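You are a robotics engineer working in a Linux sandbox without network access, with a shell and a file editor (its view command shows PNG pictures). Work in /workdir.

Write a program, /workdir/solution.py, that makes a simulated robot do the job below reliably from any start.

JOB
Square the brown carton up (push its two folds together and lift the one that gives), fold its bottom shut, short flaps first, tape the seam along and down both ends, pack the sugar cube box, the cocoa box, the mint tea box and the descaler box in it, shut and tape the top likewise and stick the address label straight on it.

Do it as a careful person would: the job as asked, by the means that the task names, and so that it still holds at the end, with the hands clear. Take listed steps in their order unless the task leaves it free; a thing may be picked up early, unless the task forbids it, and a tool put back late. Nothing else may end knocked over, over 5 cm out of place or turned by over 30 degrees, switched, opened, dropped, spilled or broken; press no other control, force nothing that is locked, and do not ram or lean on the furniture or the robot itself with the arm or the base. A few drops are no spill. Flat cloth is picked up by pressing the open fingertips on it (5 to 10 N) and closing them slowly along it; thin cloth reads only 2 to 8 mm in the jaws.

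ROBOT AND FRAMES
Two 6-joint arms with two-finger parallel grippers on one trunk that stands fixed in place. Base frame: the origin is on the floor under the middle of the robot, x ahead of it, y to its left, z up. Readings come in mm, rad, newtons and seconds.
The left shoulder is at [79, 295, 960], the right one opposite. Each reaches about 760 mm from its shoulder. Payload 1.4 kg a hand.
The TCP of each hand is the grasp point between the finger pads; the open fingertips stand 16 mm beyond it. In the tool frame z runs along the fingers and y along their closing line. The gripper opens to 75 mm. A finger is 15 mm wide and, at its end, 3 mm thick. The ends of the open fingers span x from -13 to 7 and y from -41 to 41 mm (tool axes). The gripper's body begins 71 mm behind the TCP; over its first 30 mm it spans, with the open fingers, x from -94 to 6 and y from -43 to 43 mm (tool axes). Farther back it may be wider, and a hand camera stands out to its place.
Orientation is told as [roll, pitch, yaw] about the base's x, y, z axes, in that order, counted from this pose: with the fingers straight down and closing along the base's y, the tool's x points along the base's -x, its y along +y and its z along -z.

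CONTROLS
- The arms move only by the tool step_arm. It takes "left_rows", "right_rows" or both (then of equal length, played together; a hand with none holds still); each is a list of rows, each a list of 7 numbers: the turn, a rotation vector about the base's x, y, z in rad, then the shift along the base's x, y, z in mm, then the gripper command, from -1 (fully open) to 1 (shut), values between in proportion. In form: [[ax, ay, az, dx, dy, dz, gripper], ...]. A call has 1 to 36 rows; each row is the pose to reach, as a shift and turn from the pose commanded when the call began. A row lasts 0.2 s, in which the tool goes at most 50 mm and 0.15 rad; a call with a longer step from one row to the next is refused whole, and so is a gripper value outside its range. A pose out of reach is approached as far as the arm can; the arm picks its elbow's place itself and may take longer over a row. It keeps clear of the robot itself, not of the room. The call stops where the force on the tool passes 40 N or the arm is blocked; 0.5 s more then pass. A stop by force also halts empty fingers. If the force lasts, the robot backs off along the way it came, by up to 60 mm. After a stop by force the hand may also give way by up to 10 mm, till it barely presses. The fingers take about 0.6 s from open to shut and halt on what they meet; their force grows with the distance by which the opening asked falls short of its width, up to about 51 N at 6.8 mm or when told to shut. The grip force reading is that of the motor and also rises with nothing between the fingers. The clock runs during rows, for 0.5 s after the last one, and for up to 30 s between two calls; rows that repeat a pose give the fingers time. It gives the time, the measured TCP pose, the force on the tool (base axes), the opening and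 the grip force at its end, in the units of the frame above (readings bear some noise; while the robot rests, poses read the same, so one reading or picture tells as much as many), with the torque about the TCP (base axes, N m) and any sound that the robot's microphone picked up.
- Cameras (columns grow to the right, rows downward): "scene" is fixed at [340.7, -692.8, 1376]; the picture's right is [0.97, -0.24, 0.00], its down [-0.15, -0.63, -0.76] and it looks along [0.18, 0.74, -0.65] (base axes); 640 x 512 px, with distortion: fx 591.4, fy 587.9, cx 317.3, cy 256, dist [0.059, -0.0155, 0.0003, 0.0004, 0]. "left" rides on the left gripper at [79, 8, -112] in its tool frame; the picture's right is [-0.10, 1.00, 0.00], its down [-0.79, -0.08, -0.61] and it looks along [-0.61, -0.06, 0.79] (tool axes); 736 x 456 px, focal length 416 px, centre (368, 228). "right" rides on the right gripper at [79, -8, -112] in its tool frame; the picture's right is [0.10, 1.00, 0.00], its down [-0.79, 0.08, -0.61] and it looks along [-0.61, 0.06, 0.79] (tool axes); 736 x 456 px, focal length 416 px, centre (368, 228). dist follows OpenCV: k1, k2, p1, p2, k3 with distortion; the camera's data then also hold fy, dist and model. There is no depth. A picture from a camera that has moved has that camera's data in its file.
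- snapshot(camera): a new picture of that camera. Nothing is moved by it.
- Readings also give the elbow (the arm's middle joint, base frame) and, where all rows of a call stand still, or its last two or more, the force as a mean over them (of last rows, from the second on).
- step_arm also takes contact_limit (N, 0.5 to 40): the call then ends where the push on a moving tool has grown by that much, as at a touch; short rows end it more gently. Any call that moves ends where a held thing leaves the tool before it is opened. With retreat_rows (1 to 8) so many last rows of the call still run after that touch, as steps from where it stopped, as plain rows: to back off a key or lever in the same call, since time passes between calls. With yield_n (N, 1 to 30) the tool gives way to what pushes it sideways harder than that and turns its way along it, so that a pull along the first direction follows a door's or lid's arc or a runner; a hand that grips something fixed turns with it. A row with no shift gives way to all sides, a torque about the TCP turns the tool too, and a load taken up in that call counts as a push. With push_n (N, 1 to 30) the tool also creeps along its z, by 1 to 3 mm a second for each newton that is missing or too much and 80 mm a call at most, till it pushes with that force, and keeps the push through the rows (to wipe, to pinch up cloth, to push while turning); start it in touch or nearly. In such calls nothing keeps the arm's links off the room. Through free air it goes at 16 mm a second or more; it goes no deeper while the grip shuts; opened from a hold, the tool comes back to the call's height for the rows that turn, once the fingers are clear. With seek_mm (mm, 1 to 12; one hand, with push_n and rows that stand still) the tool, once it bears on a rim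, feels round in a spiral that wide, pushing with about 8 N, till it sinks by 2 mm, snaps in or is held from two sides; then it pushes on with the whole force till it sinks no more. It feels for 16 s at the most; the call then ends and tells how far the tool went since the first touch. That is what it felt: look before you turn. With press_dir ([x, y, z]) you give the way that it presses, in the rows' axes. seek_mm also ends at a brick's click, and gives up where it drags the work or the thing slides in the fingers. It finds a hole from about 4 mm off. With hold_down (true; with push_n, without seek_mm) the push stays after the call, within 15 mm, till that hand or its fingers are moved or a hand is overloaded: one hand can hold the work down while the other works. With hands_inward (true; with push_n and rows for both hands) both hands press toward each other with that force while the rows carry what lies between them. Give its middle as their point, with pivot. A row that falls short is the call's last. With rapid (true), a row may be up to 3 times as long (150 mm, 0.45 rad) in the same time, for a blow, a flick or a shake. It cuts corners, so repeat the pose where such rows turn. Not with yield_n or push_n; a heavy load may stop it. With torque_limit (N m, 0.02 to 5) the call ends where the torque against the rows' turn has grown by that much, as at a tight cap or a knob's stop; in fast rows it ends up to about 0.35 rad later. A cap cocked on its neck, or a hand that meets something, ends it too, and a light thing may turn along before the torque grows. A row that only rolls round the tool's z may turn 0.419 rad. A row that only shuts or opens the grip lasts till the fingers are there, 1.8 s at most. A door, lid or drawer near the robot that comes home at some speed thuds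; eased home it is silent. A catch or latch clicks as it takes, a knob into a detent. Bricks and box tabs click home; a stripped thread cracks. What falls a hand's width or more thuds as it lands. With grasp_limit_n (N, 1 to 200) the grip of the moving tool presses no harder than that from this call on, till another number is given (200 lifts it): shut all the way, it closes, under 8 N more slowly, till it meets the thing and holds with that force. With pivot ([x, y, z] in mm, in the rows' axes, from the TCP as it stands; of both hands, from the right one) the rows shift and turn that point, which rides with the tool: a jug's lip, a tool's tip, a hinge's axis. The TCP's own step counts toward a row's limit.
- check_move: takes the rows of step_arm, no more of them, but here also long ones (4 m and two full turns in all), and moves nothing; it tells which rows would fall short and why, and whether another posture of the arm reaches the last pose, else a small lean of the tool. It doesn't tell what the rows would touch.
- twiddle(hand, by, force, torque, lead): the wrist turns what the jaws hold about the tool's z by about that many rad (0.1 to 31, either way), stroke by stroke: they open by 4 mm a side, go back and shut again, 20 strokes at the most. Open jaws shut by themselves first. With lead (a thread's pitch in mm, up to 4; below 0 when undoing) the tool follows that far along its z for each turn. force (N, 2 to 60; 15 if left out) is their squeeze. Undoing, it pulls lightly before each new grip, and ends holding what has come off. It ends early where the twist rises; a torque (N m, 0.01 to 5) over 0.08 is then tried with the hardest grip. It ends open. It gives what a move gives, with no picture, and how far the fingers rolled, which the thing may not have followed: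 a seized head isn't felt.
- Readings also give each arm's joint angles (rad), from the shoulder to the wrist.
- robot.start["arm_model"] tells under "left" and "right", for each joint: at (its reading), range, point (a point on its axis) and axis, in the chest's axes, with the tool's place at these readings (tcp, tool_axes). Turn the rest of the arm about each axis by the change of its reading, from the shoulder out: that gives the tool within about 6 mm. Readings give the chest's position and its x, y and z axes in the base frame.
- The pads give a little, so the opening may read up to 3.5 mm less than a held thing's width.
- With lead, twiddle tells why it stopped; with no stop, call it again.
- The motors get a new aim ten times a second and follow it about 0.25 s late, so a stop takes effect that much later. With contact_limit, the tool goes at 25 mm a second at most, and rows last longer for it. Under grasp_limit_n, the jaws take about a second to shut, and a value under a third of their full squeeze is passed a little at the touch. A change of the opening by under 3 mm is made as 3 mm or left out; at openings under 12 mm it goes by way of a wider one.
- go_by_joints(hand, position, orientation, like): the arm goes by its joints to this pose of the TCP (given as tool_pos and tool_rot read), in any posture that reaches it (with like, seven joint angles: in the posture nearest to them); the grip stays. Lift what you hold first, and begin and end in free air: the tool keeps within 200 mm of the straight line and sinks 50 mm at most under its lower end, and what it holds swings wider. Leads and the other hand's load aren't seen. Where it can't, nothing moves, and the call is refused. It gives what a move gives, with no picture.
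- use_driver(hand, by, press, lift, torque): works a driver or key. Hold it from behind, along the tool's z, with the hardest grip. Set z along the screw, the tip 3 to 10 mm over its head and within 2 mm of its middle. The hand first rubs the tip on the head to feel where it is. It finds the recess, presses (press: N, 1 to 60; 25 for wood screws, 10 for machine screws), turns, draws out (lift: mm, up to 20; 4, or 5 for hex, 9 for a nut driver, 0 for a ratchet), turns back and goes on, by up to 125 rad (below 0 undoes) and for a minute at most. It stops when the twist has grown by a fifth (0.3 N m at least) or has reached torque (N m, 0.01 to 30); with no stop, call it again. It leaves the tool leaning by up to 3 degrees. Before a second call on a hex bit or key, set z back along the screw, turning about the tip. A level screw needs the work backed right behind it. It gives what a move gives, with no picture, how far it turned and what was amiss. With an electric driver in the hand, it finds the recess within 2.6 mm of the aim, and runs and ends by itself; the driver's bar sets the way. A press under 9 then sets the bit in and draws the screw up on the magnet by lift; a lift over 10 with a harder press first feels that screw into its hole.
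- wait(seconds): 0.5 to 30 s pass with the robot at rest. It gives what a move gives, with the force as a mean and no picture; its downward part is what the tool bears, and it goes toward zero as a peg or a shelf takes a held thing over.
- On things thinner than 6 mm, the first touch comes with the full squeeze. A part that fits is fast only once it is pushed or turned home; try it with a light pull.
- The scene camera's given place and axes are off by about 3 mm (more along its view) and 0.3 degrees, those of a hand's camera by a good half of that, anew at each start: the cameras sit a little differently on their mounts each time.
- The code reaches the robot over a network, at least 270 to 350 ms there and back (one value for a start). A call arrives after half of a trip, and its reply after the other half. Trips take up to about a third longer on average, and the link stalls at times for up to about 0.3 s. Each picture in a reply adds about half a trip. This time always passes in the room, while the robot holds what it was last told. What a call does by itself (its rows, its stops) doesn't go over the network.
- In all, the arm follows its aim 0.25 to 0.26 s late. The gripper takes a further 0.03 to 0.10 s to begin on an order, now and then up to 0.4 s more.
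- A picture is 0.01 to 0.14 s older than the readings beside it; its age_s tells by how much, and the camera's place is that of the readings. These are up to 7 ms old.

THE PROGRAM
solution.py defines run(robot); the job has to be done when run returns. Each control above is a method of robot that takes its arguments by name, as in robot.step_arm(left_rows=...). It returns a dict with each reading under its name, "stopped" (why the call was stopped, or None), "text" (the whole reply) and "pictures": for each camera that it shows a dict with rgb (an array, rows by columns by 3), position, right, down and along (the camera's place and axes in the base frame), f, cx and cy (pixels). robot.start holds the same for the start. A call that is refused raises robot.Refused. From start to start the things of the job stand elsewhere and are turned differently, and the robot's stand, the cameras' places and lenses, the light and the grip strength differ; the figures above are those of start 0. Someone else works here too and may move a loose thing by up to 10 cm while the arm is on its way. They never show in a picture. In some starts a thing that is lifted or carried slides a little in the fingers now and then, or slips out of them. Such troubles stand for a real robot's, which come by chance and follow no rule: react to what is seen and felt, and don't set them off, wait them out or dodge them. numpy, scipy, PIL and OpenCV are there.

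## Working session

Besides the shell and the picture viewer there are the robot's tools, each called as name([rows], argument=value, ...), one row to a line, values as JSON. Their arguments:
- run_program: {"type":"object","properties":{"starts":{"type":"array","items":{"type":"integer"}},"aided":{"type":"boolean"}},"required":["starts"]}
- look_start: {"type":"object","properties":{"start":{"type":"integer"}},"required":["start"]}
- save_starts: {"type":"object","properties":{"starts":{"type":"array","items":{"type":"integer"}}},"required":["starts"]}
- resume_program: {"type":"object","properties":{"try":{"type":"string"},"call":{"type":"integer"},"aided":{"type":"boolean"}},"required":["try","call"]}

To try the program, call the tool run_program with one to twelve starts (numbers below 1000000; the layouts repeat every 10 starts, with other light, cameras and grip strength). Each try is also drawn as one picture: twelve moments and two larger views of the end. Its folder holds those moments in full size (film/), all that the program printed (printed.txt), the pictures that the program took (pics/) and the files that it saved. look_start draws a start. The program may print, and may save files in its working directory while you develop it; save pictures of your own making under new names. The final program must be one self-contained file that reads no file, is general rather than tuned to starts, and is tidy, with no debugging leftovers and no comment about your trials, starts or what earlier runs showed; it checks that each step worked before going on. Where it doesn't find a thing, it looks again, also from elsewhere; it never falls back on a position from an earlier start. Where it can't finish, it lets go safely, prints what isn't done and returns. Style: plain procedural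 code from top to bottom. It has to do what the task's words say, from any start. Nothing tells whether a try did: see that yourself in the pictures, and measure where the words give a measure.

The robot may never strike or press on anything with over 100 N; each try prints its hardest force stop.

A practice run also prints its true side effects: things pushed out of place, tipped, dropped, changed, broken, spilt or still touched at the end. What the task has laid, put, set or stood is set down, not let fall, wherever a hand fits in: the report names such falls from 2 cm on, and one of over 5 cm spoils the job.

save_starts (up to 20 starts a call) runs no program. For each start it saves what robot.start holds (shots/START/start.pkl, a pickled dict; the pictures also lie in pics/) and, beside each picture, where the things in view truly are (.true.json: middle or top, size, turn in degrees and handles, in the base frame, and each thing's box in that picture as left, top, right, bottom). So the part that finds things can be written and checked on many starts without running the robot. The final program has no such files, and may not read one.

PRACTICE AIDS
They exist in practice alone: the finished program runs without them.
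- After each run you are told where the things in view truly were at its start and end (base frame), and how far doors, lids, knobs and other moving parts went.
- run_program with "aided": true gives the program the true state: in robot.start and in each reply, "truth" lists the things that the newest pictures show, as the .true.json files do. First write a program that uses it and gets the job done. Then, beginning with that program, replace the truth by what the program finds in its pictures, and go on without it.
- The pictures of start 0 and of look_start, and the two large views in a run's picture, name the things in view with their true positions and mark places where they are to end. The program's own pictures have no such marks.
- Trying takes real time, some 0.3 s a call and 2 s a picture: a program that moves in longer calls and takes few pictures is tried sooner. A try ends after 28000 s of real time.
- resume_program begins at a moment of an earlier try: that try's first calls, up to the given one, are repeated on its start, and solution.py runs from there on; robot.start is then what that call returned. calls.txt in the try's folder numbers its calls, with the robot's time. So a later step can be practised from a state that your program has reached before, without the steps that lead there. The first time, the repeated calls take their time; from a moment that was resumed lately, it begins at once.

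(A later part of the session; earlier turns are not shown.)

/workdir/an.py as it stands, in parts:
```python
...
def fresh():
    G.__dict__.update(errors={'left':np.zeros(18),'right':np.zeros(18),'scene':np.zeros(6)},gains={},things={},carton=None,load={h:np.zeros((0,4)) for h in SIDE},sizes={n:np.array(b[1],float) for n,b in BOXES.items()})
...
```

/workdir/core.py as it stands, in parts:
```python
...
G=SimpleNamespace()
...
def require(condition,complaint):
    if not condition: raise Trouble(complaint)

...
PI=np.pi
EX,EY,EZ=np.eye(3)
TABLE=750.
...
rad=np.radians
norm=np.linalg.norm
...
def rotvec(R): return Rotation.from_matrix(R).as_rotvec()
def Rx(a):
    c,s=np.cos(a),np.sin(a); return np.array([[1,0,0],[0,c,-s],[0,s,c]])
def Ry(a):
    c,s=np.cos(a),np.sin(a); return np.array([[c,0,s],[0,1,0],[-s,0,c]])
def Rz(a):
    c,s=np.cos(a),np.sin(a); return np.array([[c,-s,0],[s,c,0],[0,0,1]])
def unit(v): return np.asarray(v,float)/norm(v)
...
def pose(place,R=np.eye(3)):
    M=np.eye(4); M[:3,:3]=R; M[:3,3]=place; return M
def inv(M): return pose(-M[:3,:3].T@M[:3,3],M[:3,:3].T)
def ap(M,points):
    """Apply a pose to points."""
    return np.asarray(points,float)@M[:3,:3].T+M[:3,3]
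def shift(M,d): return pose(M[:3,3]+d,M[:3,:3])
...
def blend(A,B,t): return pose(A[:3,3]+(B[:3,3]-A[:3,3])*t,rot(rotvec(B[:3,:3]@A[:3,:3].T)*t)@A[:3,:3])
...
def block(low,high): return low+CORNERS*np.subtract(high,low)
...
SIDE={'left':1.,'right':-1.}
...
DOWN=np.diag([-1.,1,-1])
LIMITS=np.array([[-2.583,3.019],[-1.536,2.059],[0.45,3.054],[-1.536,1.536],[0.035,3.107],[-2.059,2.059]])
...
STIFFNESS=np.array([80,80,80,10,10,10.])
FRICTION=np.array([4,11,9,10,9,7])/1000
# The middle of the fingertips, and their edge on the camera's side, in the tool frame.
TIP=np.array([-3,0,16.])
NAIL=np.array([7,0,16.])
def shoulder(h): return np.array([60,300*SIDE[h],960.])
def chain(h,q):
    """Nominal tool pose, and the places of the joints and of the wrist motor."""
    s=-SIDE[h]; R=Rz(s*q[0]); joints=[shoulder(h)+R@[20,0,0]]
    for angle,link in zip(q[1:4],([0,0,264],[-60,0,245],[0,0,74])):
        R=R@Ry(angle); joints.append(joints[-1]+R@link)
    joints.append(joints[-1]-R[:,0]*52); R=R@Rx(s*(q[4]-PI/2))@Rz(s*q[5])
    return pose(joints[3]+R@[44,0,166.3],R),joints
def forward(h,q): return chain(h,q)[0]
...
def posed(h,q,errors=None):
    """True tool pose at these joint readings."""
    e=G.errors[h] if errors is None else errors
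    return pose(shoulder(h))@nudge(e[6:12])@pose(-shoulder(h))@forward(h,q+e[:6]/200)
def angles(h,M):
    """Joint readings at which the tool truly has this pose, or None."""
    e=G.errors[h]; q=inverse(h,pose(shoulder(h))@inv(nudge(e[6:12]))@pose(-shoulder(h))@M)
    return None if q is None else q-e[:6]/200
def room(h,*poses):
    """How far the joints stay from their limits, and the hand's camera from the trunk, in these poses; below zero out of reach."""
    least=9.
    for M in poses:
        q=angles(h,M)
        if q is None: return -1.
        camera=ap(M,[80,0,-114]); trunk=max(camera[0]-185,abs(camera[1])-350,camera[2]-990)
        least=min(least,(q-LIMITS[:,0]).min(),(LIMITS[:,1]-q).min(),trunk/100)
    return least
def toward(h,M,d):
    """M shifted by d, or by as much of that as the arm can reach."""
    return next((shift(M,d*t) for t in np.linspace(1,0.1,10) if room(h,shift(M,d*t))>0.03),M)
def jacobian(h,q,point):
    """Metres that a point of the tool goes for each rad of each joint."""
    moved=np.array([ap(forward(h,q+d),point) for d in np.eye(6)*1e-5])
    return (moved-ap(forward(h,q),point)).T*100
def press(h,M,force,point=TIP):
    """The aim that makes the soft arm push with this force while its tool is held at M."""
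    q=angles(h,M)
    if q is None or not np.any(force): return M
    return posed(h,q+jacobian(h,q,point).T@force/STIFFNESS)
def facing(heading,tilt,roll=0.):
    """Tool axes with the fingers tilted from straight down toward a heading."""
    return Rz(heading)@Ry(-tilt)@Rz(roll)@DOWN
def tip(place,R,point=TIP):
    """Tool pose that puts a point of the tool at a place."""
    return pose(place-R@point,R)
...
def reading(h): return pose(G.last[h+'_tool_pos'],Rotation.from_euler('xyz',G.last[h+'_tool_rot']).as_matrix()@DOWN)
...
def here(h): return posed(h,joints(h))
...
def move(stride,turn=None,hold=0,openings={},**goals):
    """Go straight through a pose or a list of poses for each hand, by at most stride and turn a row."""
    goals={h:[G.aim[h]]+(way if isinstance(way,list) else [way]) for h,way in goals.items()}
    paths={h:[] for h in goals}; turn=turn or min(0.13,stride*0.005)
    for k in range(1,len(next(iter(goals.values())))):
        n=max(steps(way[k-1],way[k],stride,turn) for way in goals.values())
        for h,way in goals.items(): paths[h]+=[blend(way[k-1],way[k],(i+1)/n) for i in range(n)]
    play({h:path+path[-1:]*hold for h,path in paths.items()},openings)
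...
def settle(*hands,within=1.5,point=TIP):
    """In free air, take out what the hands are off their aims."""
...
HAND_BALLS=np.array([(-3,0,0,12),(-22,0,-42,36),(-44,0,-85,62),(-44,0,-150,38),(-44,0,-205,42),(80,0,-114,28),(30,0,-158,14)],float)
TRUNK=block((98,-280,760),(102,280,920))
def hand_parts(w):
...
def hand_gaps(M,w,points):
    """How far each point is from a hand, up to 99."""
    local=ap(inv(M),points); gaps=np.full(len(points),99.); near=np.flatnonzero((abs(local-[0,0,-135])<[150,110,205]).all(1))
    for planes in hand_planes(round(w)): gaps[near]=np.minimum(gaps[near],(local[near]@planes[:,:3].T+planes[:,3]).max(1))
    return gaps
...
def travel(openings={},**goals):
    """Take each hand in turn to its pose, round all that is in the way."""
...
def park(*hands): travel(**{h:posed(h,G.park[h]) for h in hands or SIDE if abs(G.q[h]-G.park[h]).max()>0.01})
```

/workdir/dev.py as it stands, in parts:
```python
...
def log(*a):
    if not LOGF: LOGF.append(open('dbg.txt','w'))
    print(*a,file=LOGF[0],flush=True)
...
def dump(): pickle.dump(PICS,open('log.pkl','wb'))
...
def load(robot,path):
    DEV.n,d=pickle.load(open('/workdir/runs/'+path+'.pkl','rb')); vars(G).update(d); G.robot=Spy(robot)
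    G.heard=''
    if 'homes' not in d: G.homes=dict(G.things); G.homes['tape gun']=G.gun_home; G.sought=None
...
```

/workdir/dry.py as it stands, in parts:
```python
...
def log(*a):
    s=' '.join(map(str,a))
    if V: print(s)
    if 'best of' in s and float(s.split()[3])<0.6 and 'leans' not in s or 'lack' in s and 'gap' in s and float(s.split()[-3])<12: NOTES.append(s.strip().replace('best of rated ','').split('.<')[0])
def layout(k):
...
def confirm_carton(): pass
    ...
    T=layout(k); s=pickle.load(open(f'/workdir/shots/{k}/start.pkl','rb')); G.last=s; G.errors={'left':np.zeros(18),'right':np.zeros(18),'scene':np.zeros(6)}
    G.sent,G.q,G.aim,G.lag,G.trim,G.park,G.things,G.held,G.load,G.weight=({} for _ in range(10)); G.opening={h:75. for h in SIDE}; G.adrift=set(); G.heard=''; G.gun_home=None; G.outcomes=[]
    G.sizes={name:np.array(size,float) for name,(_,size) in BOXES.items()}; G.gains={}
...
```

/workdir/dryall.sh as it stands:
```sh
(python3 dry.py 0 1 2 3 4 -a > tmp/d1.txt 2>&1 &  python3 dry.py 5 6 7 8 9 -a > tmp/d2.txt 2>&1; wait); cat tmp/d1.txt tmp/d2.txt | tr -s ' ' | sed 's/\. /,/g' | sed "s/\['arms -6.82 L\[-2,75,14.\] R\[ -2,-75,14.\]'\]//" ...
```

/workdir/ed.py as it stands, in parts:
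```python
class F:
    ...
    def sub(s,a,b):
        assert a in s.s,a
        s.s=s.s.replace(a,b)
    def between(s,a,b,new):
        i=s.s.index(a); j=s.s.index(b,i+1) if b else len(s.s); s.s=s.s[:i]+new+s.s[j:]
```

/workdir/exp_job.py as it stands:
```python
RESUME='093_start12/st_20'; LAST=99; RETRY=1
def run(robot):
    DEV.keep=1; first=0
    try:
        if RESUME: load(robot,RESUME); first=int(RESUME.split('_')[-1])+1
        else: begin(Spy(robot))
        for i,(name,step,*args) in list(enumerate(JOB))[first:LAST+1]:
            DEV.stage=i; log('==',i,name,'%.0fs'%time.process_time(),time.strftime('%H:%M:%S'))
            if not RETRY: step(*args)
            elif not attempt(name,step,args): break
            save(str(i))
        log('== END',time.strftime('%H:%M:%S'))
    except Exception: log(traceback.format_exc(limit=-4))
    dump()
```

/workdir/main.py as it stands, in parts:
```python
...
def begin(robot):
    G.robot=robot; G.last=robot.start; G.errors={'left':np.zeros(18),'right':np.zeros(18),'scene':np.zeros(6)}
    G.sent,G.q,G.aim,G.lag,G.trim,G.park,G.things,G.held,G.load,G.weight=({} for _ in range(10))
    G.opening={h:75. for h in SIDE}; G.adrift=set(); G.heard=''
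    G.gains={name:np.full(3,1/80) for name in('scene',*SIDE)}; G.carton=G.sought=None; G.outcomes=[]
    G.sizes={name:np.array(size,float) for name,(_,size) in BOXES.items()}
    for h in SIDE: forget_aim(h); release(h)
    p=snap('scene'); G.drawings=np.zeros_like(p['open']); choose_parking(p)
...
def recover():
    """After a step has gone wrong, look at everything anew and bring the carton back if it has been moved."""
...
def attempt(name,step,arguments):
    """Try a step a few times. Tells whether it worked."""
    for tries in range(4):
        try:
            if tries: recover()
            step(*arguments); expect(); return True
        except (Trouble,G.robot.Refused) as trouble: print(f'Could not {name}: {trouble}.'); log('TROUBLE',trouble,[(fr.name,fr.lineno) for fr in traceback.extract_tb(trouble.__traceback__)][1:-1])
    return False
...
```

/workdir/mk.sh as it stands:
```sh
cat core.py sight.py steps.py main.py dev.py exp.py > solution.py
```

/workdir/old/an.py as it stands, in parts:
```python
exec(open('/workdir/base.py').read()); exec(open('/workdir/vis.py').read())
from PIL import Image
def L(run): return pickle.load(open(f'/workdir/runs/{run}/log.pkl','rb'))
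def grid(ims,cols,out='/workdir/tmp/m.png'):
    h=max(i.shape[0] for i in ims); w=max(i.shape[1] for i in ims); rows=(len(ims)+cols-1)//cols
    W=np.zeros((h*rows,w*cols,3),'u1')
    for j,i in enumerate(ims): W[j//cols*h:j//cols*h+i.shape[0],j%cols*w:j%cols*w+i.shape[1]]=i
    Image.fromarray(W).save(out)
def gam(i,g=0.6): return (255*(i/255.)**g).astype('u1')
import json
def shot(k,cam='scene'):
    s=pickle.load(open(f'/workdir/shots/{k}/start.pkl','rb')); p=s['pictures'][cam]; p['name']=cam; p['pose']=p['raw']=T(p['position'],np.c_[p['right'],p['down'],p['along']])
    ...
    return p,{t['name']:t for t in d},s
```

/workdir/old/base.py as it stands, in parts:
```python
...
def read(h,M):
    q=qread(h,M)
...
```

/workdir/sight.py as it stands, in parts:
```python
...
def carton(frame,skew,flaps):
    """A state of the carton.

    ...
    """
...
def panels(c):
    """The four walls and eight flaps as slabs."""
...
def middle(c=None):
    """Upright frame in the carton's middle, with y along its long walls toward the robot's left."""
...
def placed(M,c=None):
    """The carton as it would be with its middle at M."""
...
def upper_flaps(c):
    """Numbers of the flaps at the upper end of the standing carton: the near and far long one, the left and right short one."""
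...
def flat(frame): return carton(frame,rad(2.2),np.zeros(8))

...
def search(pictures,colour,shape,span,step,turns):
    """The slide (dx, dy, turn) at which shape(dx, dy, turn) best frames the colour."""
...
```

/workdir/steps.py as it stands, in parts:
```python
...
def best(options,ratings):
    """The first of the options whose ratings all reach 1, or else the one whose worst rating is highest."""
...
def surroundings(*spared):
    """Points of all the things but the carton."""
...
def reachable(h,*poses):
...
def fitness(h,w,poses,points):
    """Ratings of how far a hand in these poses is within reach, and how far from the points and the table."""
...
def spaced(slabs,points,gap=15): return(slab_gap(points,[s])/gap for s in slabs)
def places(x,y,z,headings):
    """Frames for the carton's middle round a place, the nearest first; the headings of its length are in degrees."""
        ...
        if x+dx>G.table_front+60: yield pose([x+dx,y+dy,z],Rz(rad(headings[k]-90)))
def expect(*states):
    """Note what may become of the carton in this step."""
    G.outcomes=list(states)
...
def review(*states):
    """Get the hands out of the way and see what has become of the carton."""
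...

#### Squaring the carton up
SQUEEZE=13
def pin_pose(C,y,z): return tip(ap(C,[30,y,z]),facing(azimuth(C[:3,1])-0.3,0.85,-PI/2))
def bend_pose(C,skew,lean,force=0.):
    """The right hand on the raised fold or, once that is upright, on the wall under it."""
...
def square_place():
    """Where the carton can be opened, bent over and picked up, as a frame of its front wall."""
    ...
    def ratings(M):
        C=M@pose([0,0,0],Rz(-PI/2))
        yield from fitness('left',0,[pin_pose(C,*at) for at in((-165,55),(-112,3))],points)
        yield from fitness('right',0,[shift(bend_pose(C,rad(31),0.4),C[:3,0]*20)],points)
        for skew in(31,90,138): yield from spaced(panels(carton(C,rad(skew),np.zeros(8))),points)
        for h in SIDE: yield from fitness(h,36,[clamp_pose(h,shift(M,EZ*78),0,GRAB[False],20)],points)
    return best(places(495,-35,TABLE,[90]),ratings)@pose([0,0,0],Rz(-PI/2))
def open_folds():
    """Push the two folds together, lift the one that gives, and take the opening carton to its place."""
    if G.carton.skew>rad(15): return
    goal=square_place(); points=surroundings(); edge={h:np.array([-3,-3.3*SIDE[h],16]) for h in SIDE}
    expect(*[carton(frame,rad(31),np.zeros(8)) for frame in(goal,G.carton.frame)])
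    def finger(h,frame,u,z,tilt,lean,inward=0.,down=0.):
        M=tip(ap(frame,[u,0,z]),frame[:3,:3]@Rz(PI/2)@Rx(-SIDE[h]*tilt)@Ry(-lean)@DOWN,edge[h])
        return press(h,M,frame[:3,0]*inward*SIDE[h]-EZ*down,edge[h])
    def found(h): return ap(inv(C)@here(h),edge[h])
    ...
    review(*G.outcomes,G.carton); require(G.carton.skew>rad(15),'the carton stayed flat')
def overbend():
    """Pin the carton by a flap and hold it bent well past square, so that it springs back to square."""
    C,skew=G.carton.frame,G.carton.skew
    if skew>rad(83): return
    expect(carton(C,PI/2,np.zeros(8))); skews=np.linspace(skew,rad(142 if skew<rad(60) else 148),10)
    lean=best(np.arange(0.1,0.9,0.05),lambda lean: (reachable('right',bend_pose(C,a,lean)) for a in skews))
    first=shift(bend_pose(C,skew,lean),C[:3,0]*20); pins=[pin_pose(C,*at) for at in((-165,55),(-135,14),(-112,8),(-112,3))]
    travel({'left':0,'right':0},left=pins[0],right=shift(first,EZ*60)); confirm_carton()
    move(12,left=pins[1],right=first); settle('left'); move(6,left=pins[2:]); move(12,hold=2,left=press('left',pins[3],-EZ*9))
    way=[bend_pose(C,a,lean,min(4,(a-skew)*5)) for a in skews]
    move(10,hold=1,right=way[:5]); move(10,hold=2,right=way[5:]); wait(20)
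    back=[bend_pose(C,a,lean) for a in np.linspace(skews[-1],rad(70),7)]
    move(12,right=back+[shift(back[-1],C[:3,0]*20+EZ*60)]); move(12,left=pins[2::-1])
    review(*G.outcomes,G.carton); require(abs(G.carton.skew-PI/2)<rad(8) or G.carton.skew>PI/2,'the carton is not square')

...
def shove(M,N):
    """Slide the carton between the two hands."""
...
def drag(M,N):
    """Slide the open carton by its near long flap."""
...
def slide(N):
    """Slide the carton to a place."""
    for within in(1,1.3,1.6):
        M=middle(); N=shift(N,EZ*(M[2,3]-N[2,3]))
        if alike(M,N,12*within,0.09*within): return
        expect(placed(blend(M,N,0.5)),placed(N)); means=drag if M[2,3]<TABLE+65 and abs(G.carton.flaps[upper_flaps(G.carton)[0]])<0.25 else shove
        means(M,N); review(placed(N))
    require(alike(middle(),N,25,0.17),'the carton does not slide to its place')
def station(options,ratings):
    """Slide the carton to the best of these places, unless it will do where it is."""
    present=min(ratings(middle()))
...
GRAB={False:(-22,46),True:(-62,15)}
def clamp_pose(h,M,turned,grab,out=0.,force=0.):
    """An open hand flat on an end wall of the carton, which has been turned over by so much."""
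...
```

```bash
cd /workdir && grep -h "out of reach" runs/096_start24/dbg.txt | grep '^#' | tr -s ' ' | cut -c1-300; cat > t.py <<'E'
exec(open('an.py').read()); exec(open('steps.py').read())
n,d=pickle.load(open('runs/096_start24/st_2.pkl','rb')); vars(G).update(d)
C=G.carton.frame
for f in (0,3,6,9):
    P=press('left',pin_pose(C,-112,3),-EZ*f); q=angles('left',P); N=forward('left',q)
    print(f,room('left',P),(q*100).round(),'cam',ap(N,[80,0,-114]),'joints',[j.round() for j in chain('left',q)[1]])
pts=surroundings()
def ratings(M):
    C=M@pose([0,0,0],Rz(-PI/2))
    yield from fitness('left',0,[pin_pose(C,*at) for at in((-165,55),(-112,3))],pts)
    yield from fitness('right',0,[shift(bend_pose(C,rad(31),0.4),C[:3,0]*20)],pts)
    for skew in(31,90,138): yield min(spaced(panels(carton(C,rad(skew),np.zeros(8))),pts))
    for h in SIDE: yield from fitness(h,36,[clamp_pose(h,shift(M,EZ*78),0,GRAB[False],20)],pts)
for x,y in ((460,-98),(495,-35),(495,-80),(480,-110),(510,-110)): print(x,y,np.array(list(ratings(pose([x,y,750])))))
for n in G.things: print(n,G.things[n][:2,3].round())
E
python3 t.py
```

```text
#95 t=204 L [ 334.6 -120.5 761.6] e=[ 21.5 -28.6 48. ] F=[-0.3 -3.1 4.9] w=0.0; ["left hand out of reach, approached as far as the arm can: row 3 (row 3: the arm would meet the robot's body; short by 9.0 mm and 0.035 rad)"]
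#100 t=213 L [ 280.6 -102.2 812.1] e=[ 49.6 -638.3 -189.1] F=[ 0.9 -4.1 -1.7] w=0.0; ["left hand out of reach, approached as far as the arm can: row 1 (row 1: the arm would meet the robot's body; short by 7.0 mm and 0.0 rad)"]
#103 t=217 L [279.8 -98.5 809.2] e=[ 30.6 -7.1 -32.2] F=[ 0.4 -3.3 -1.9] w=0.0; ["left hand out of reach, approached as far as the arm can: row 1 (row 1: the arm would meet the robot's body; short by 9.0 mm and 0.0 rad)"]
#116 t=255 L [ 333.9 -121.4 761.7] e=[ 20.8 -29.8 48.2] F=[ 0.8 -1.2 5.5] w=0.0; ["left hand out of reach, approached as far as the arm can: row 3 (row 3: the arm would meet the robot's body; short by 12.0 mm and 0.035 rad)"]
#121 t=265 L [ 279.2 -103.9 815.5] e=[ 48.2 -639.9 -185.7] F=[ 2. -4.3 -1.2] w=0.0; ["left hand out of reach, approached as far as the arm can: row 1 (row 1: the arm would meet the robot's body; short by 4.0 mm and 0.0 rad)"]
0 0.8837176830853637 [125.  92. 167.  -5. 222. -77.] cam [271.3 -22.1 840.2] joints [array([ 66., 281., 960.]), array([ 132.,   82., 1120.]), array([188., -89., 943.]), array([ 201., -129.,  882.]), array([ 215., -170.,  912.])]
3 0.9166009704130134 [125.  94. 168.  -3. 219. -76.] cam [268.9 -16.  830. ] joints [array([ 66., 281., 960.]), array([ 133.,   79., 1116.]), array([187., -87., 934.]), array([ 199., -124.,  871.]), array([ 213., -166.,  898.])]
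6 0.8932400900589141 [125.  95. 169.   0. 216. -75.] cam [266.2  -9.5 820.1] joints [array([ 66., 281., 960.]), array([ 134.,   76., 1113.]), array([187., -85., 926.]), array([ 198., -118.,  861.]), array([ 212., -161.,  885.])]
9 0.8653926296205379 [125.  97. 170.   3. 212. -74.] cam [263.3  -2.6 810.5] joints [array([ 66., 281., 960.]), array([ 134.,   74., 1109.]), array([186., -82., 917.]), array([ 196., -112.,  850.]), array([ 210., -157.,  872.])]
460 -98 [3.4 6.8 7.3 2.4 8.9 0.8 2.8 3.9 0.7 0.7 0.5 0.7 1.1]
495 -35 [ 6.4  6.8  8.   2.4  9.5  4.4  1.6  1.6 -0.   1.8 -0.7  2.1  1.6]
495 -80 [ 6.4  6.8  7.8  2.4  9.3  2.   1.6  1.6 -0.1  1.7 -0.1  1.2  1.6]
480 -110 [ 5.1  6.8  7.5  2.4  9.3 -0.   2.1  2.6  1.3  1.3 -0.2  0.6  1.3]
510 -110 [ 7.3  6.8  7.8  2.4  8.9 -0.1  0.6  0.6  0.6  2.2 -0.2  0.8  1.4]
leaflet [ 645. -163.]
tape gun [ 571. -480.]
label [562. 169.]
sugar cube box [308. 142.]
mint tea box [433. 143.]
descaler box [433. 242.]
cocoa box [308. 242.]
beyond the boxes [  0. 362.]
```

```bash
cd /workdir && python3 - <<'E'
from ed import F
with F('core.py') as f:
    f.between("def room(h,*poses):","def toward(","""def room(h,*poses):
    \"\"\"How far the joints stay from their limits, and the wrist and its camera from the trunk, in these poses; below zero out of reach.\"\"\"
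    least=9.
    for M in poses:
        q=angles(h,M)
        if q is None: return -1.
        x,y,z=np.array([ap(M,[80,0,-114]),*chain(h,q)[1][2:]]).T
        trunk=norm(np.maximum([x-157,abs(y)-320,z-905],0),axis=0)-[28,44,42,36]
        least=min(least,(q-LIMITS[:,0]).min(),(LIMITS[:,1]-q).min(),trunk.min()/100)
    return least
""")
    f.between("def press(h,M,force","def facing(","""def flex(h,M,force,point):
    \"\"\"How far each joint's aim must lie ahead for the tool to push with this force, and the share that this is of what is allowed.\"\"\"
    offsets=jacobian(h,angles(h,M),point).T@force/STIFFNESS
    return offsets,(abs(offsets)/GREATEST_FLEX).max()
def press(h,M,force,point=TIP):
    \"\"\"The aim that makes the soft arm push with this force, or as hard as it may, while its tool is held at M.\"\"\"
    q=angles(h,M)
    if q is None or not np.any(force): return M
    offsets,strain=flex(h,M,force,point); return posed(h,q+offsets/max(1,strain))
""")
    f.sub("FRICTION=np.array([4,11,9,10,9,7])/1000\n","FRICTION=np.array([4,11,9,10,9,7])/1000\n# A joint that is held farther than this from its aim counts as blocked.\nGREATEST_FLEX=np.array([0.2,0.2,0.2,0.21,0.39,0.39])\n")
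    f.sub("TRUNK=block((98,-280,760),(102,280,920))","TRUNK=block((128,-280,760),(132,280,890))")
with F('steps.py') as f:
    f.sub("SQUEEZE=13\n","")
    f.sub("""        yield from fitness('left',0,[pin_pose(C,*at) for at in((-165,55),(-112,3))],points)
""","""        yield from fitness('left',0,[pin_pose(C,*at) for at in((-165,55),(-112,3))],points); yield reachable('left',press('left',pin_pose(C,-112,3),-EZ*9))
""")
    f.between("def open_folds():","def overbend():",'''# The edge of the shut fingertips that meets a fold of the flat carton.
LEADING={h:np.array([-3,-3.3*SIDE[h],16]) for h in SIDE}
def fold_pose(h,C,u,z,tilt,lean,inward=0.,down=0.):
    """A hand with that edge at (u, z) in the frame of the front wall."""
    M=tip(ap(C,[u,0,z]),C[:3,:3]@Rz(PI/2)@Rx(-SIDE[h]*tilt)@Ry(-lean)@DOWN,LEADING[h])
    return press(h,M,C[:3,0]*inward*SIDE[h]-EZ*down,LEADING[h])
def fold_lean(h,points,*stages):
    """How far a hand best leans its fingers in these poses at a fold, and how well that will do."""
    def ratings(lean):
        for *at,force in stages: yield reachable(h,fold_pose(h,*at,lean,force))/1.2; yield hand_gaps(fold_pose(h,*at,lean),0,points).min()/6
    lean=best(np.arange(0,0.8,0.05),ratings); return lean,min(ratings(lean))
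def take_folds(goal,force,*last):
    """Set the fingertips against both folds of the flat carton, which is to go to a goal where the right hand has these last poses.

    Returns a function for the poses of both hands on that way, and the height at which the right hand has its fold.
    """
    points=surroundings(); C=G.carton.frame
    def leans(C,goal):
        yield fold_lean('left',points,(C,-118,90,.3,0),(C,-105,2,.3,force),(goal,-107,2,.35,12),(goal,-135,60,.4,0))
        yield fold_lean('right',points,(C,268,90,.25,0),(C,255,9,.25,force)); yield fold_lean('right',points,*[(goal,*at) for at in last])
    offset=best([pose(EY*y) for y in(0,-12,12,-24,24,-34,34)],lambda offset: (rating for _,rating in leans(C@offset,goal@offset)))
    C,goal=C@offset,goal@offset; left,early,late=(lean for lean,_ in leans(C,goal))
    def apart_at(low,high): return {'left':fold_pose('left',C,-115,low,.3,left),'right':fold_pose('right',C,265,high,.25,early)}
    def found(h): return ap(inv(C)@here(h),LEADING[h])[2]
    travel({'left':0,'right':0},**apart_at(90,90)); confirm_carton(); move(15,**apart_at(14,14)); settle('left','right')
    # Both hands feel for the table; the right one then stays a little above it.
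    move(4,hold=1,**apart_at(10*left-16,10*early-12)); low,high=found('left'),found('right')+(7,5.5,8.5)[G.tries%3]; log('  table',low,high,left,early)
    move(4,left=fold_pose('left',C,-112,low,.3,left,0,3),right=fold_pose('right',C,262,high,.25,early)); settle('right',within=0.7)
    def both(gone,u,z,tilt,inward,down=0.,weight=3.):
        frame=blend(C,goal,gone)
        return {'left':fold_pose('left',frame,-105,low,.3+.1*gone,left,inward+2*(gone>0),weight),'right':fold_pose('right',frame,u,z,tilt,early+(late-early)*gone,inward,down)}
    move(6,hold=1,**both(0,255,high,.25,5)); check_folds(); return both,high
def check_folds():
    span=norm(ap(here('left'),TIP)-ap(here('right'),TIP)); log('  folds',span); require(span>326,'the fingers missed the folds')
def leave_folds(goal):
    out=goal[:3,0]*15
    move(15,left=[toward('left',G.aim['left'],d) for d in(EZ*3-out,EZ*100-out*1.6)],right=[toward('right',G.aim['right'],out+EZ*z) for z in(5,90)])
def skid(M,N):
    """Slide the flat carton between the fingertips."""
    goal=placed(N).frame; both,high=take_folds(goal,6,(255,9,.25,6),(268,90,.25,0))
    move(8,0.04,1,**ways(both(t,255,high,.25,4,0,2) for t in np.linspace(0.1,1,10))); move(8,**both(1,255,high,.25,0,0,0)); leave_folds(goal)
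def open_folds():
    """Push the two folds together, lift the one that gives, and take the opening carton to its place."""
    if G.carton.skew>rad(15): return
    goal=square_place(); points=surroundings(); force=20+G.tries; G.carton=flat(G.carton.frame)
    def pushable(M):
        C=placed(M).frame; yield from spaced(panels(placed(M)),points,8)
        for h,u,z in(('left',-105,2),('right',255,9)):
            lean,rating=fold_lean(h,points,(C,u-13*SIDE[h],90,.3,0),(C,u,z,.3,20)); yield rating*2
            yield 7-6*flex(h,fold_pose(h,C,u,z,.3,lean),C[:3,0]*20,LEADING[h])[1] if rating>0 else 0
    station(places(*middle()[:3,3],[90,82,74]),pushable)
    expect(*[carton(frame,rad(31),np.zeros(8)) for frame in(goal,G.carton.frame)]); both,high=take_folds(goal,20,(115,145,0,5),(200,150,0,0))
    for stride,lift in((12,0),(5,20),(5,42)): move(stride,hold=1,**both(0,255-lift**2/500,high+lift,.25,force,force*lift/360)); check_folds()
    def opened(skew,force,gone,tilt,under):
        at=np.array([107+150*np.cos(rad(skew)),1+150*np.sin(rad(skew))-under]); return both(gone,*at,tilt,*force*unit(at+[105,0]),0)
    for stage in((25,10,0,.2,0),(35,7,0,.1,0),(45,6,.3,0,2),(55,6,1,0,5),(70,5,1,0,10),(84,5,1,0,14)): move(10,**opened(*stage))
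    move(12,**ways(opened(skew,force,1,0,under) for skew,force,under in((65,2,10),(50,1,8),(38,0,6),(32,0,3)))); leave_folds(goal)
    review(*G.outcomes,G.carton,flat(goal)); require(G.carton.skew>rad(15),'the carton stayed flat')
''')
    f.sub("def expect(*states):",'''def ways(stages):
    """Each hand's list of poses, from stages that each give the poses of both."""
    stages=list(stages); return {h:[stage[h] for stage in stages] for h in SIDE}
def expect(*states):''')
    f.sub("""        expect(placed(blend(M,N,0.5)),placed(N)); means=drag if M[2,3]<TABLE+65 and abs(G.carton.flaps[upper_flaps(G.carton)[0]])<0.25 else shove
        means(M,N); review(placed(N))""","""        expect(placed(blend(M,N,0.5)),placed(N))
        if G.carton.skew<rad(15): skid(M,N)
        elif M[2,3]<TABLE+65 and abs(G.carton.flaps[upper_flaps(G.carton)[0]])<0.25: drag(M,N)
        else: shove(M,N)
        review(placed(N))""")
with F('main.py') as f:
    f.sub("    for tries in range(4):\n        try:\n            if tries: recover()","    for G.tries in range(4):\n        try:\n            if G.tries: recover()")
with F('dry.py') as f:
    f.sub("G.gun_home=None;","G.tries=0;")
    f.sub("and 'leans' not in s","and 'fold_lean' not in s")
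with F('dev.py') as f:
    f.sub("    G.heard=''\n","    G.heard=''; G.tries=0\n")
E
time UPTO='turn the bottom up' sh dryall.sh
```

```text
== layout 0 front 311.0
 open the carton: -> [ 525,-129.] 90 1s ['thing -6.35 right tape gun tcp[ 425,-319,753.] at[ 504,-367,808.] tool[-90,-10,-60.]'] 
== layout 1 front 318.0
 open the carton: -> [525,-69.] 90 3s ['thing -10.42 right tape gun tcp[ 427,-251,753.] at[ 493,-305,808.] tool[-81,-13,-60.]'] 
== layout 2 front 315.0
 open the carton: -> [510,-54.] 90 1s ['thing -4.51 left label tcp[507,141,764.] at[579,208,825.] tool[-72,38,-82.]'] ['0.38 @43 square_place'] 
== layout 3 front 307.0
 open the carton: -> [ 510,-174.] 90 2s ['thing -5.65 left label tcp[492,76,749.] at[560,127,825.] tool[-76,36,-77.]'] ['0.05 @45 square_place'] 
 square the carton: -> [ 510,-110.] 90 7s ['thing 1.60 right tape gun tcp[ 490,-361,826.] at[ 488,-361,808.] tool[ 4,-2,18.]'] 
== layout 4 front 265.0
 open the carton: -> [ 510,-144.] 90 4s ['thing -3.54 left label tcp[500,33,749.] at[529,108,825.] tool[-69,39,-77.]'] ['-0.17 @45 square_place'] 
== layout 5 front 358.0
 open the carton: -> [ 525,-159.] 90 3s ['thing -7.83 right tape gun tcp[ 547,-378,760.] at[ 531,-405,808.] tool[ -9,-13,-55.]'] 
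== layout 6 front 250.0
 open the carton: -> [ 510,-129.] 90 2s ['thing -3.31 left mint tea box tcp[426,110,749.] at[506,150,790.] tool[-80,21,-53.]'] 
== layout 7 front 350.0
 open the carton: -> [ 525,-174.] 90 3s ['thing -8.63 left mint tea box tcp[512,86,750.] at[506,109,790.] tool[ -9,9,-44.]'] ['-0.40 @6 take_folds'] 
== layout 8 front 239.0
 open the carton: -> [ 525,-159.] 90 4s ['thing -9.09 right tape gun tcp[ 481,-270,756.] at[ 489,-292,808.] tool[ -2,-10,-56.]'] ['-0.02 @9 square_place'] 
 square the carton: -> [525,-95.] 90 6s ['thing 1.24 right tape gun tcp[ 505,-346,826.] at[ 502,-348,808.] tool[ 6,-4,17.]'] 
 turn the bottom up: -> [405,-20.] 90 7s ['0.56 @7 shove_postures'] 
== layout 9 front 298.0
 open the carton: -> [ 510,-129.] 90 1s ['thing -10.37 right tape gun tcp[ 418,-313,753.] at[ 463,-347,808.] tool[-49,-13,-60.]'] ['0.22 @16 square_place'] 
real	1m3.633s
user	2m2.207s
sys	0m0.265s
```

```bash
cd /workdir && cp exp.py exp_job.py && cat > exp.py <<'E'
import re
def run(robot):
    begin(robot); out=[]; h='left'; A=reading(h)
    for name,R in dict(pin=facing(-0.3,0.85,-PI/2),pin2=facing(-0.3,0.7,-PI/2),pin3=facing(-0.3,1.1,-PI/2),down=facing(0,0),lean=facing(0,0.5),side=facing(-1.0,1.1)).items():
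        for y in(-120,0,130):
            for z in range(730,960,22):
                poses=[pose([x,y,z],R) for x in np.arange(380,200,-5.)]
                rows=[np.r_[rotvec(M[:3,:3]@A[:3,:3].T),M[:3,3]-A[:3,3],-1].round(5).tolist() for M in poses]
                try: t=robot.check_move(left_rows=rows)['text']
                except robot.Refused as e: t='refused '+str(e)
                out.append((name,y,z,poses,t))
    pickle.dump(out,open('probe.pkl','wb'))
E
sh mk.sh; cp exp_job.py exp.py
```

```text
(no output)
```

run_program(starts=[24], aided=true)

```text
start 24: the program ran to its end; ended at 77 s after 199 calls; force stops 0; side effects: none; picture: runs/100_start24/film.png
truly, at the start (base frame, mm): brown carton middle [405.0, -56.0, 752.0], turned -90.0 degrees; sugar cube box middle [310.0, 144.0, 768.0], turned 0.0 degrees; brown carton inside top [360.0, -56.0, 828.0], turned -90.0 degrees; cocoa box middle [310.0, 244.0, 770.0], turned 0.0 degrees; mint tea box middle [435.0, 144.0, 770.0], turned 0.0 degrees; descaler box middle [435.0, 244.0, 765.0], turned 0.0 degrees; address label middle [564.0, 169.0, 825.0], turned -90.0 degrees; brown carton left bottom flap middle [320.0, -26.0, 758.0], turned to 0.0 degrees (shut 90.0, open 0.0); brown carton front bottom flap middle [316.0, -56.0, 752.0], turned to 0.0 degrees (shut 90.0, open 0.0); brown carton left wall middle [405.0, -26.0, 758.0], turned to 2.0 degrees (shut 90.0, open 0.0); brown carton back bottom flap middle [316.0, -206.0, 761.0], turned to 0.0 degrees (shut 90.0, open 0.0); brown carton right bottom flap middle [320.0, -236.0, 754.0], turned to -0.0 degrees (shut 90.0, open 0.0); brown carton back wall middle [405.0, -206.0, 761.0], turned to 178.0 degrees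 (shut 90.0, open 0.0); teal t-shirt middle [388.0, 492.0, 799.0], its own corners (two of the hem, then the upper outer ends) [[395.0, 400.0, 758.0], [370.0, 503.0, 757.0], [511.0, 412.0, 767.0], [328.0, 425.0, 756.0]], the middle of its top edge [419.0, 601.0, 759.0], 12% lying open; brown carton left top flap middle [490.0, -26.0, 758.0], turned to 0.0 degrees (shut 90.0, open 0.0); brown carton front top flap middle [494.0, -56.0, 752.0], turned to 0.0 degrees (shut 90.0, open 0.0)
truly, at the end (base frame, mm): brown carton middle [405.0, -56.0, 752.0], turned -90.0 degrees; sugar cube box middle [310.0, 144.0, 768.0], turned 0.0 degrees; brown carton inside top [360.0, -56.0, 828.0], turned -90.0 degrees; cocoa box middle [310.0, 244.0, 770.0], turned 0.0 degrees; mint tea box middle [435.0, 144.0, 770.0], turned 0.0 degrees; descaler box middle [435.0, 244.0, 765.0], turned 0.0 degrees; address label middle [564.0, 169.0, 825.0], turned -90.0 degrees; brown carton left bottom flap middle [320.0, -26.0, 758.0], turned to 0.0 degrees (shut 90.0, open 0.0); brown carton front bottom flap middle [316.0, -56.0, 752.0], turned to 0.0 degrees (shut 90.0, open 0.0); brown carton left wall middle [405.0, -26.0, 758.0], turned to 2.0 degrees (shut 90.0, open 0.0); brown carton back bottom flap middle [316.0, -206.0, 761.0], turned to 0.0 degrees (shut 90.0, open 0.0); brown carton right bottom flap middle [320.0, -236.0, 754.0], turned to -0.0 degrees (shut 90.0, open 0.0); brown carton back wall middle [405.0, -206.0, 761.0], turned to 178.0 degrees (shut 90.0, open 0.0); teal t-shirt middle [388.0, 492.0, 799.0], its own corners (two of the hem, then the upper outer ends) [[395.0, 400.0, 758.0], [370.0, 503.0, 757.0], [511.0, 412.0, 767.0], [328.0, 425.0, 756.0]], the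 middle of its top edge [419.0, 601.0, 759.0], 12% lying open; brown carton left top flap middle [490.0, -26.0, 758.0], turned to 0.0 degrees (shut 90.0, open 0.0); brown carton front top flap middle [494.0, -56.0, 752.0], turned to 0.0 degrees (shut 90.0, open 0.0)
truly, parts that move: brown carton left bottom flap turns from 90 (shut) to 0 (open) degrees: 0 at the start, 0 to 0 on the way, 0 at the end; brown carton front bottom flap turns from 90 (shut) to 0 (open) degrees: 0 at the start, 0 to 0 on the way, 0 at the end; brown carton left wall turns from 90 (shut) to 0 (open) degrees: 2 at the start, 2 to 2 on the way, 2 at the end; brown carton back bottom flap turns from 90 (shut) to 0 (open) degrees: 0 at the start, 0 to 0 on the way, 0 at the end; brown carton right bottom flap turns from 90 (shut) to 0 (open) degrees: -0 at the start, -0 to -0 on the way, -0 at the end; brown carton back wall turns from 90 (shut) to 0 (open) degrees: 178 at the start, 178 to 178 on the way, 178 at the end; brown carton left top flap turns from 90 (shut) to 0 (open) degrees: 0 at the start, 0 to 0 on the way, 0 at the end; brown carton front top flap turns from 90 (shut) to 0 (open) degrees: 0 at the start, 0 to 0 on the way, 0 at the end
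```

```bash
cd /workdir && D=$(ls -dt runs/*/ | head -1); python3 - <<E
import pickle
o=pickle.load(open('$D/probe.pkl','rb'))
for i in (1,40,110): print(o[i][:3],o[i][4][:700]); print()
E
```

```text
('pin', -120, 752) left hand would fall short: row 1, 2, 3, 4, 5, 6, 7, 8, 9, 10, 11, 12, 13, 14, 15, 16, 17, 18, 19, 20, 21, 22, 23, 24, 25, 26, 27, 28, 29, 30, 31, 32, 33, 34, 35, 36 (row 1: the arm would meet the other arm; short by 291.0 mm and 1.379 rad; no clear posture reaches the last pose from here)

('pin2', -120, 884) left hand would fall short: row 1, 2, 3, 4, 5, 6, 7, 8, 9, 10, 11, 12, 13, 14, 15, 16, 17, 18, 19, 20, 21, 22, 23, 24, 25, 26, 27, 28, 29, 30, 31, 32, 33, 34, 35, 36 (row 1: the arm would meet the other arm; short by 262.0 mm and 1.379 rad; another posture of the arm reaches the last pose)

('down', 0, 730) left hand would fall short: row 1, 2, 3, 4, 5, 6, 7, 8, 9, 10, 11, 12, 13, 14, 15, 16, 17, 18, 19, 20, 21, 22, 23, 24, 25, 26, 27, 28, 29, 30, 31, 32, 33, 34, 35, 36 (row 1: the arm would meet the other arm; short by 21.0 mm and 0.0 rad; no clear posture reaches the last pose from here)
```

```bash
cd /workdir && cat > exp.py <<'E'
import re
def run(robot):
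    begin(robot); park('right'); out=[]; h='left'
    for name,R in dict(pin=facing(-0.3,0.85,-PI/2),pin3=facing(-0.3,1.1,-PI/2),down=facing(0,0),lean=facing(0,0.5),side=facing(-1.0,1.1)).items():
        travel(left=pose([400,0,980],R)); A=G.sent[h]
        for y in(-120,60):
            for z in range(735,960,20):
                poses=[pose([x,y,z],R) for x in np.arange(380,200,-5.)]
                rows=[np.r_[rotvec(M[:3,:3]@A[:3,:3].T),M[:3,3]-A[:3,3],-1].round(5).tolist() for M in poses]
                try: t=robot.check_move(left_rows=rows)['text']
                except robot.Refused as e: t='refused '+str(e)
                out.append((name,y,z,poses,t))
    pickle.dump(out,open('probe.pkl','wb'))
E
sh mk.sh; cp exp_job.py exp.py; cat > t2.py <<'E'
import re,sys,glob
exec(open('an.py').read()); fresh()
o=pickle.load(open(sorted(glob.glob('runs/*/probe.pkl'))[-1],'rb')); last=None
for name,y,z,poses,t in o:
    m=re.search(r'\(row (\d+): ([^;]*);',t)
    if (name,y)!=last: print('\n',name,y,end=': '); last=(name,y)
    if not m: print('-',end=' '); continue
    M=poses[int(m[1])-1]; q=angles('left',M)
    if 'body' not in m[2] or q is None: print('?',end=' '); continue
    J=chain('left',q)[1]; p=ap(M,[80,0,-114]) if name in('down','lean') else J[3]
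    print('%d/%d(%d)'%(p[0],p[2],M[0,3]),end=' ')
E
```

```text
(no output)
```

resume_program(try="100_start24", call=1)

```text
start 24: the program crashed; ended at 33 s after 52 calls; force stops 0; side effects: none; picture: runs/101_start24/film.png
truly, at the start (base frame, mm): brown carton middle [405.0, -56.0, 752.0], turned -90.0 degrees; sugar cube box middle [310.0, 144.0, 768.0], turned 0.0 degrees; brown carton inside top [360.0, -56.0, 828.0], turned -90.0 degrees; cocoa box middle [310.0, 244.0, 770.0], turned 0.0 degrees; mint tea box middle [435.0, 144.0, 770.0], turned 0.0 degrees; descaler box middle [435.0, 244.0, 765.0], turned 0.0 degrees; address label middle [564.0, 169.0, 825.0], turned -90.0 degrees; brown carton left bottom flap middle [320.0, -26.0, 758.0], turned to 0.0 degrees (shut 90.0, open 0.0); brown carton front bottom flap middle [316.0, -56.0, 752.0], turned to 0.0 degrees (shut 90.0, open 0.0); brown carton left wall middle [405.0, -26.0, 758.0], turned to 2.0 degrees (shut 90.0, open 0.0); brown carton back bottom flap middle [316.0, -206.0, 761.0], turned to 0.0 degrees (shut 90.0, open 0.0); brown carton right bottom flap middle [320.0, -236.0, 754.0], turned to -0.0 degrees (shut 90.0, open 0.0); brown carton back wall middle [405.0, -206.0, 761.0], turned to 178.0 degrees (shut 90.0, open 0.0); teal t-shirt middle [388.0, 492.0, 799.0], its own corners (two of the hem, then the upper outer ends) [[395.0, 400.0, 758.0], [370.0, 503.0, 757.0], [511.0, 412.0, 767.0], [328.0, 425.0, 756.0]], the middle of its top edge [419.0, 601.0, 759.0], 12% lying open; brown carton left top flap middle [490.0, -26.0, 758.0], turned to 0.0 degrees (shut 90.0, open 0.0); brown carton front top flap middle [494.0, -56.0, 752.0], turned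 to 0.0 degrees (shut 90.0, open 0.0)
truly, at the end (base frame, mm): brown carton middle [405.0, -56.0, 752.0], turned -90.0 degrees; sugar cube box middle [310.0, 144.0, 768.0], turned 0.0 degrees; brown carton inside top [360.0, -56.0, 828.0], turned -90.0 degrees; cocoa box middle [310.0, 244.0, 770.0], turned 0.0 degrees; mint tea box middle [435.0, 144.0, 770.0], turned 0.0 degrees; descaler box middle [435.0, 244.0, 765.0], turned 0.0 degrees; address label middle [564.0, 169.0, 825.0], turned -90.0 degrees; brown carton left wall middle [405.0, -26.0, 758.0], turned to 2.0 degrees (shut 90.0, open 0.0); brown carton left bottom flap middle [320.0, -26.0, 758.0], turned to 0.0 degrees (shut 90.0, open 0.0); brown carton left top flap middle [490.0, -26.0, 758.0], turned to 0.0 degrees (shut 90.0, open 0.0); brown carton front bottom flap middle [316.0, -56.0, 752.0], turned to 0.0 degrees (shut 90.0, open 0.0); brown carton front top flap middle [494.0, -56.0, 752.0], turned to 0.0 degrees (shut 90.0, open 0.0); brown carton back wall middle [405.0, -206.0, 761.0], turned to 178.0 degrees (shut 90.0, open 0.0); brown carton back bottom flap middle [316.0, -206.0, 761.0], turned to 0.0 degrees (shut 90.0, open 0.0); brown carton back top flap middle [494.0, -206.0, 761.0], turned to 0.0 degrees (shut 90.0, open 0.0); label feeder middle [590.0, 169.0, 787.0], turned -90.0 degrees
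truly, parts that move: brown carton left bottom flap turns from 90 (shut) to 0 (open) degrees: 0 at the start, 0 to 0 on the way, 0 at the end; brown carton front bottom flap turns from 90 (shut) to 0 (open) degrees: 0 at the start, 0 to 0 on the way, 0 at the end; brown carton left wall turns from 90 (shut) to 0 (open) degrees: 2 at the start, 2 to 2 on the way, 2 at the end; brown carton back bottom flap turns from 90 (shut) to 0 (open) degrees: 0 at the start, 0 to 0 on the way, 0 at the end; brown carton right bottom flap turns from 90 (shut) to 0 (open) degrees: -0 at the start, -0 to -0 on the way, -0 at the end; brown carton back wall turns from 90 (shut) to 0 (open) degrees: 178 at the start, 178 to 178 on the way, 178 at the end; brown carton left top flap turns from 90 (shut) to 0 (open) degrees: 0 at the start, 0 to 0 on the way, 0 at the end; brown carton front top flap turns from 90 (shut) to 0 (open) degrees: 0 at the start, 0 to 0 on the way, 0 at the end
Traceback (most recent call last):
  File "solution.py", line 1317, in run
    travel(left=pose([400,0,980],R)); A=G.sent[h]
    ~~~~~~^^^^^^^^^^^^^^^^^^^^^^^^^^
  File "solution.py", line 292, in travel
    require(room(h,M)>0,f'a pose is out of reach of the {h} arm')
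    ~~~~~~~^^^^^^^^^^^^^^^^^^^^^^^^^^^^^^^^^^^^^^^^^^^^^^^^^^^^^^
  File "solution.py", line 21, in require
    if not condition: raise Trouble(complaint)
                      ^^^^^^^^^^^^^^^^^^^^^^^^
<run_path>.Trouble: a pose is out of reach of the left arm
```

```bash
cd /workdir && python3 t2.py
```

```text
 pin -120: ? ? ? ? ? ? ? ? ? ? ? 
 pin 0: ? ? ? ? ? ? ? ? ? ? ? 
 pin 130: 227/839(360) 192/861(325) 172/883(305) 147/905(280) 142/927(275) 142/949(275) 137/971(270) 77/993(210) - - - 
 pin2 -120: ? ? ? ? ? ? ? ? ? ? ? 
 pin2 0: ? ? ? ? ? ? ? ? ? ? ? 
 pin2 130: 194/857(310) 174/879(290) 159/901(275) 159/923(275) 159/945(275) 159/967(275) 134/989(250) - - - - 
 pin3 -120: ? ? ? ? ? ? ? ? ? ? ? 
 pin3 0: ? ? ? ? ? ? ? ? ? ? ? 
 pin3 130: 225/805(380) 225/827(380) 225/849(380) 190/871(345) 150/893(305) 120/915(275) 115/937(270) 115/959(270) - - - 
 down -120: ? ? ? ? ? ? ? ? ? ? ? 
 down 0: ? ? ? ? ? ? ? ? ? ? ? 
 down 130: 180/844(260) 165/866(245) - - - - - - - - - 
 lean -120: ? ? ? ? ? ? ? ? ? ? ? 
 lean 0: ? ? ? ? ? ? ? ? ? ? ? 
 lean 130: 180/791(305) 180/813(305) 180/835(305) 180/857(305) - - - - - - - 
 side -120: ? ? ? ? ? ? ? ? ? ? ? 
 side 0: 245/844(315) 220/866(290) 170/888(240) 170/910(240) 175/932(245) 175/954(245) 175/976(245) 175/998(245) - - - 
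 side 130: ? ? ? ? ? ? ? 175/998(245) - - - 
```

```bash
cd /workdir && cat > exp.py <<'E'
import re
def run(robot):
    begin(robot); park('right'); out=[]; h='left'
    for name,R in dict(pin=facing(-0.3,0.85,-PI/2),pin3=facing(-0.3,1.1,-PI/2),down=facing(0,0),lean=facing(0,0.5),side=facing(-1.0,1.1)).items():
        travel(left=pose([400,0,900],R)); A=G.sent[h]
        for y in(-120,30):
            for z in range(735,960,20):
                poses=[pose([x,y,z],R) for x in np.arange(380,200,-5.)]
                rows=[np.r_[rotvec(M[:3,:3]@A[:3,:3].T),M[:3,3]-A[:3,3],-1].round(5).tolist() for M in poses]
                try: t=robot.check_move(left_rows=rows)['text']
                except robot.Refused as e: t='refused '+str(e)
                out.append((name,y,z,poses,t))
        pickle.dump(out,open('probe.pkl','wb'))
E
sh mk.sh; cp exp_job.py exp.py; python3 - <<'E'
exec(open('/workdir/an.py').read()); fresh()
print([room('left',pose([400,0,900],R)) for R in (facing(-0.3,0.85,-PI/2),facing(-0.3,1.1,-PI/2),facing(0,0),facing(0,0.5),facing(-1.0,1.1))])
E
```

```text
[np.float64(0.9727325753422049), np.float64(0.7103508108471712), np.float64(0.08750608581738595), np.float64(0.7870758099714887), np.float64(0.7405484182509272)]
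```

resume_program(try="100_start24", call=1)

```text
start 24: the program ran to its end; ended at 71 s after 127 calls; force stops 0; side effects: none; picture: runs/102_start24/film.png
truly, at the start (base frame, mm): brown carton middle [405.0, -56.0, 752.0], turned -90.0 degrees; sugar cube box middle [310.0, 144.0, 768.0], turned 0.0 degrees; brown carton inside top [360.0, -56.0, 828.0], turned -90.0 degrees; cocoa box middle [310.0, 244.0, 770.0], turned 0.0 degrees; mint tea box middle [435.0, 144.0, 770.0], turned 0.0 degrees; descaler box middle [435.0, 244.0, 765.0], turned 0.0 degrees; address label middle [564.0, 169.0, 825.0], turned -90.0 degrees; brown carton left bottom flap middle [320.0, -26.0, 758.0], turned to 0.0 degrees (shut 90.0, open 0.0); brown carton front bottom flap middle [316.0, -56.0, 752.0], turned to 0.0 degrees (shut 90.0, open 0.0); brown carton left wall middle [405.0, -26.0, 758.0], turned to 2.0 degrees (shut 90.0, open 0.0); brown carton back bottom flap middle [316.0, -206.0, 761.0], turned to 0.0 degrees (shut 90.0, open 0.0); brown carton right bottom flap middle [320.0, -236.0, 754.0], turned to -0.0 degrees (shut 90.0, open 0.0); brown carton back wall middle [405.0, -206.0, 761.0], turned to 178.0 degrees (shut 90.0, open 0.0); teal t-shirt middle [388.0, 492.0, 799.0], its own corners (two of the hem, then the upper outer ends) [[395.0, 400.0, 758.0], [370.0, 503.0, 757.0], [511.0, 412.0, 767.0], [328.0, 425.0, 756.0]], the middle of its top edge [419.0, 601.0, 759.0], 12% lying open; brown carton left top flap middle [490.0, -26.0, 758.0], turned to 0.0 degrees (shut 90.0, open 0.0); brown carton front top flap middle [494.0, -56.0, 752.0], turned to 0.0 degrees (shut 90.0, open 0.0)
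truly, at the end (base frame, mm): brown carton middle [405.0, -56.0, 752.0], turned -90.0 degrees; sugar cube box middle [310.0, 144.0, 768.0], turned 0.0 degrees; brown carton inside top [360.0, -56.0, 828.0], turned -90.0 degrees; cocoa box middle [310.0, 244.0, 770.0], turned 0.0 degrees; mint tea box middle [435.0, 144.0, 770.0], turned 0.0 degrees; descaler box middle [435.0, 244.0, 765.0], turned 0.0 degrees; address label middle [564.0, 169.0, 825.0], turned -90.0 degrees; brown carton left wall middle [405.0, -26.0, 758.0], turned to 2.0 degrees (shut 90.0, open 0.0); brown carton left bottom flap middle [320.0, -26.0, 758.0], turned to 0.0 degrees (shut 90.0, open 0.0); brown carton left top flap middle [490.0, -26.0, 758.0], turned to 0.0 degrees (shut 90.0, open 0.0); brown carton front bottom flap middle [316.0, -56.0, 752.0], turned to 0.0 degrees (shut 90.0, open 0.0); brown carton front top flap middle [494.0, -56.0, 752.0], turned to 0.0 degrees (shut 90.0, open 0.0); brown carton back wall middle [405.0, -206.0, 761.0], turned to 178.0 degrees (shut 90.0, open 0.0); brown carton back bottom flap middle [316.0, -206.0, 761.0], turned to 0.0 degrees (shut 90.0, open 0.0); brown carton back top flap middle [494.0, -206.0, 761.0], turned to 0.0 degrees (shut 90.0, open 0.0); brown carton right wall middle [405.0, -236.0, 754.0], turned to 2.0 degrees (shut 90.0, open 0.0)
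truly, parts that move: brown carton left bottom flap turns from 90 (shut) to 0 (open) degrees: 0 at the start, 0 to 0 on the way, 0 at the end; brown carton front bottom flap turns from 90 (shut) to 0 (open) degrees: 0 at the start, 0 to 0 on the way, 0 at the end; brown carton left wall turns from 90 (shut) to 0 (open) degrees: 2 at the start, 2 to 2 on the way, 2 at the end; brown carton back bottom flap turns from 90 (shut) to 0 (open) degrees: 0 at the start, 0 to 0 on the way, 0 at the end; brown carton right bottom flap turns from 90 (shut) to 0 (open) degrees: -0 at the start, -0 to -0 on the way, -0 at the end; brown carton back wall turns from 90 (shut) to 0 (open) degrees: 178 at the start, 178 to 178 on the way, 178 at the end; brown carton left top flap turns from 90 (shut) to 0 (open) degrees: 0 at the start, 0 to 0 on the way, 0 at the end; brown carton front top flap turns from 90 (shut) to 0 (open) degrees: 0 at the start, 0 to 0 on the way, 0 at the end
```

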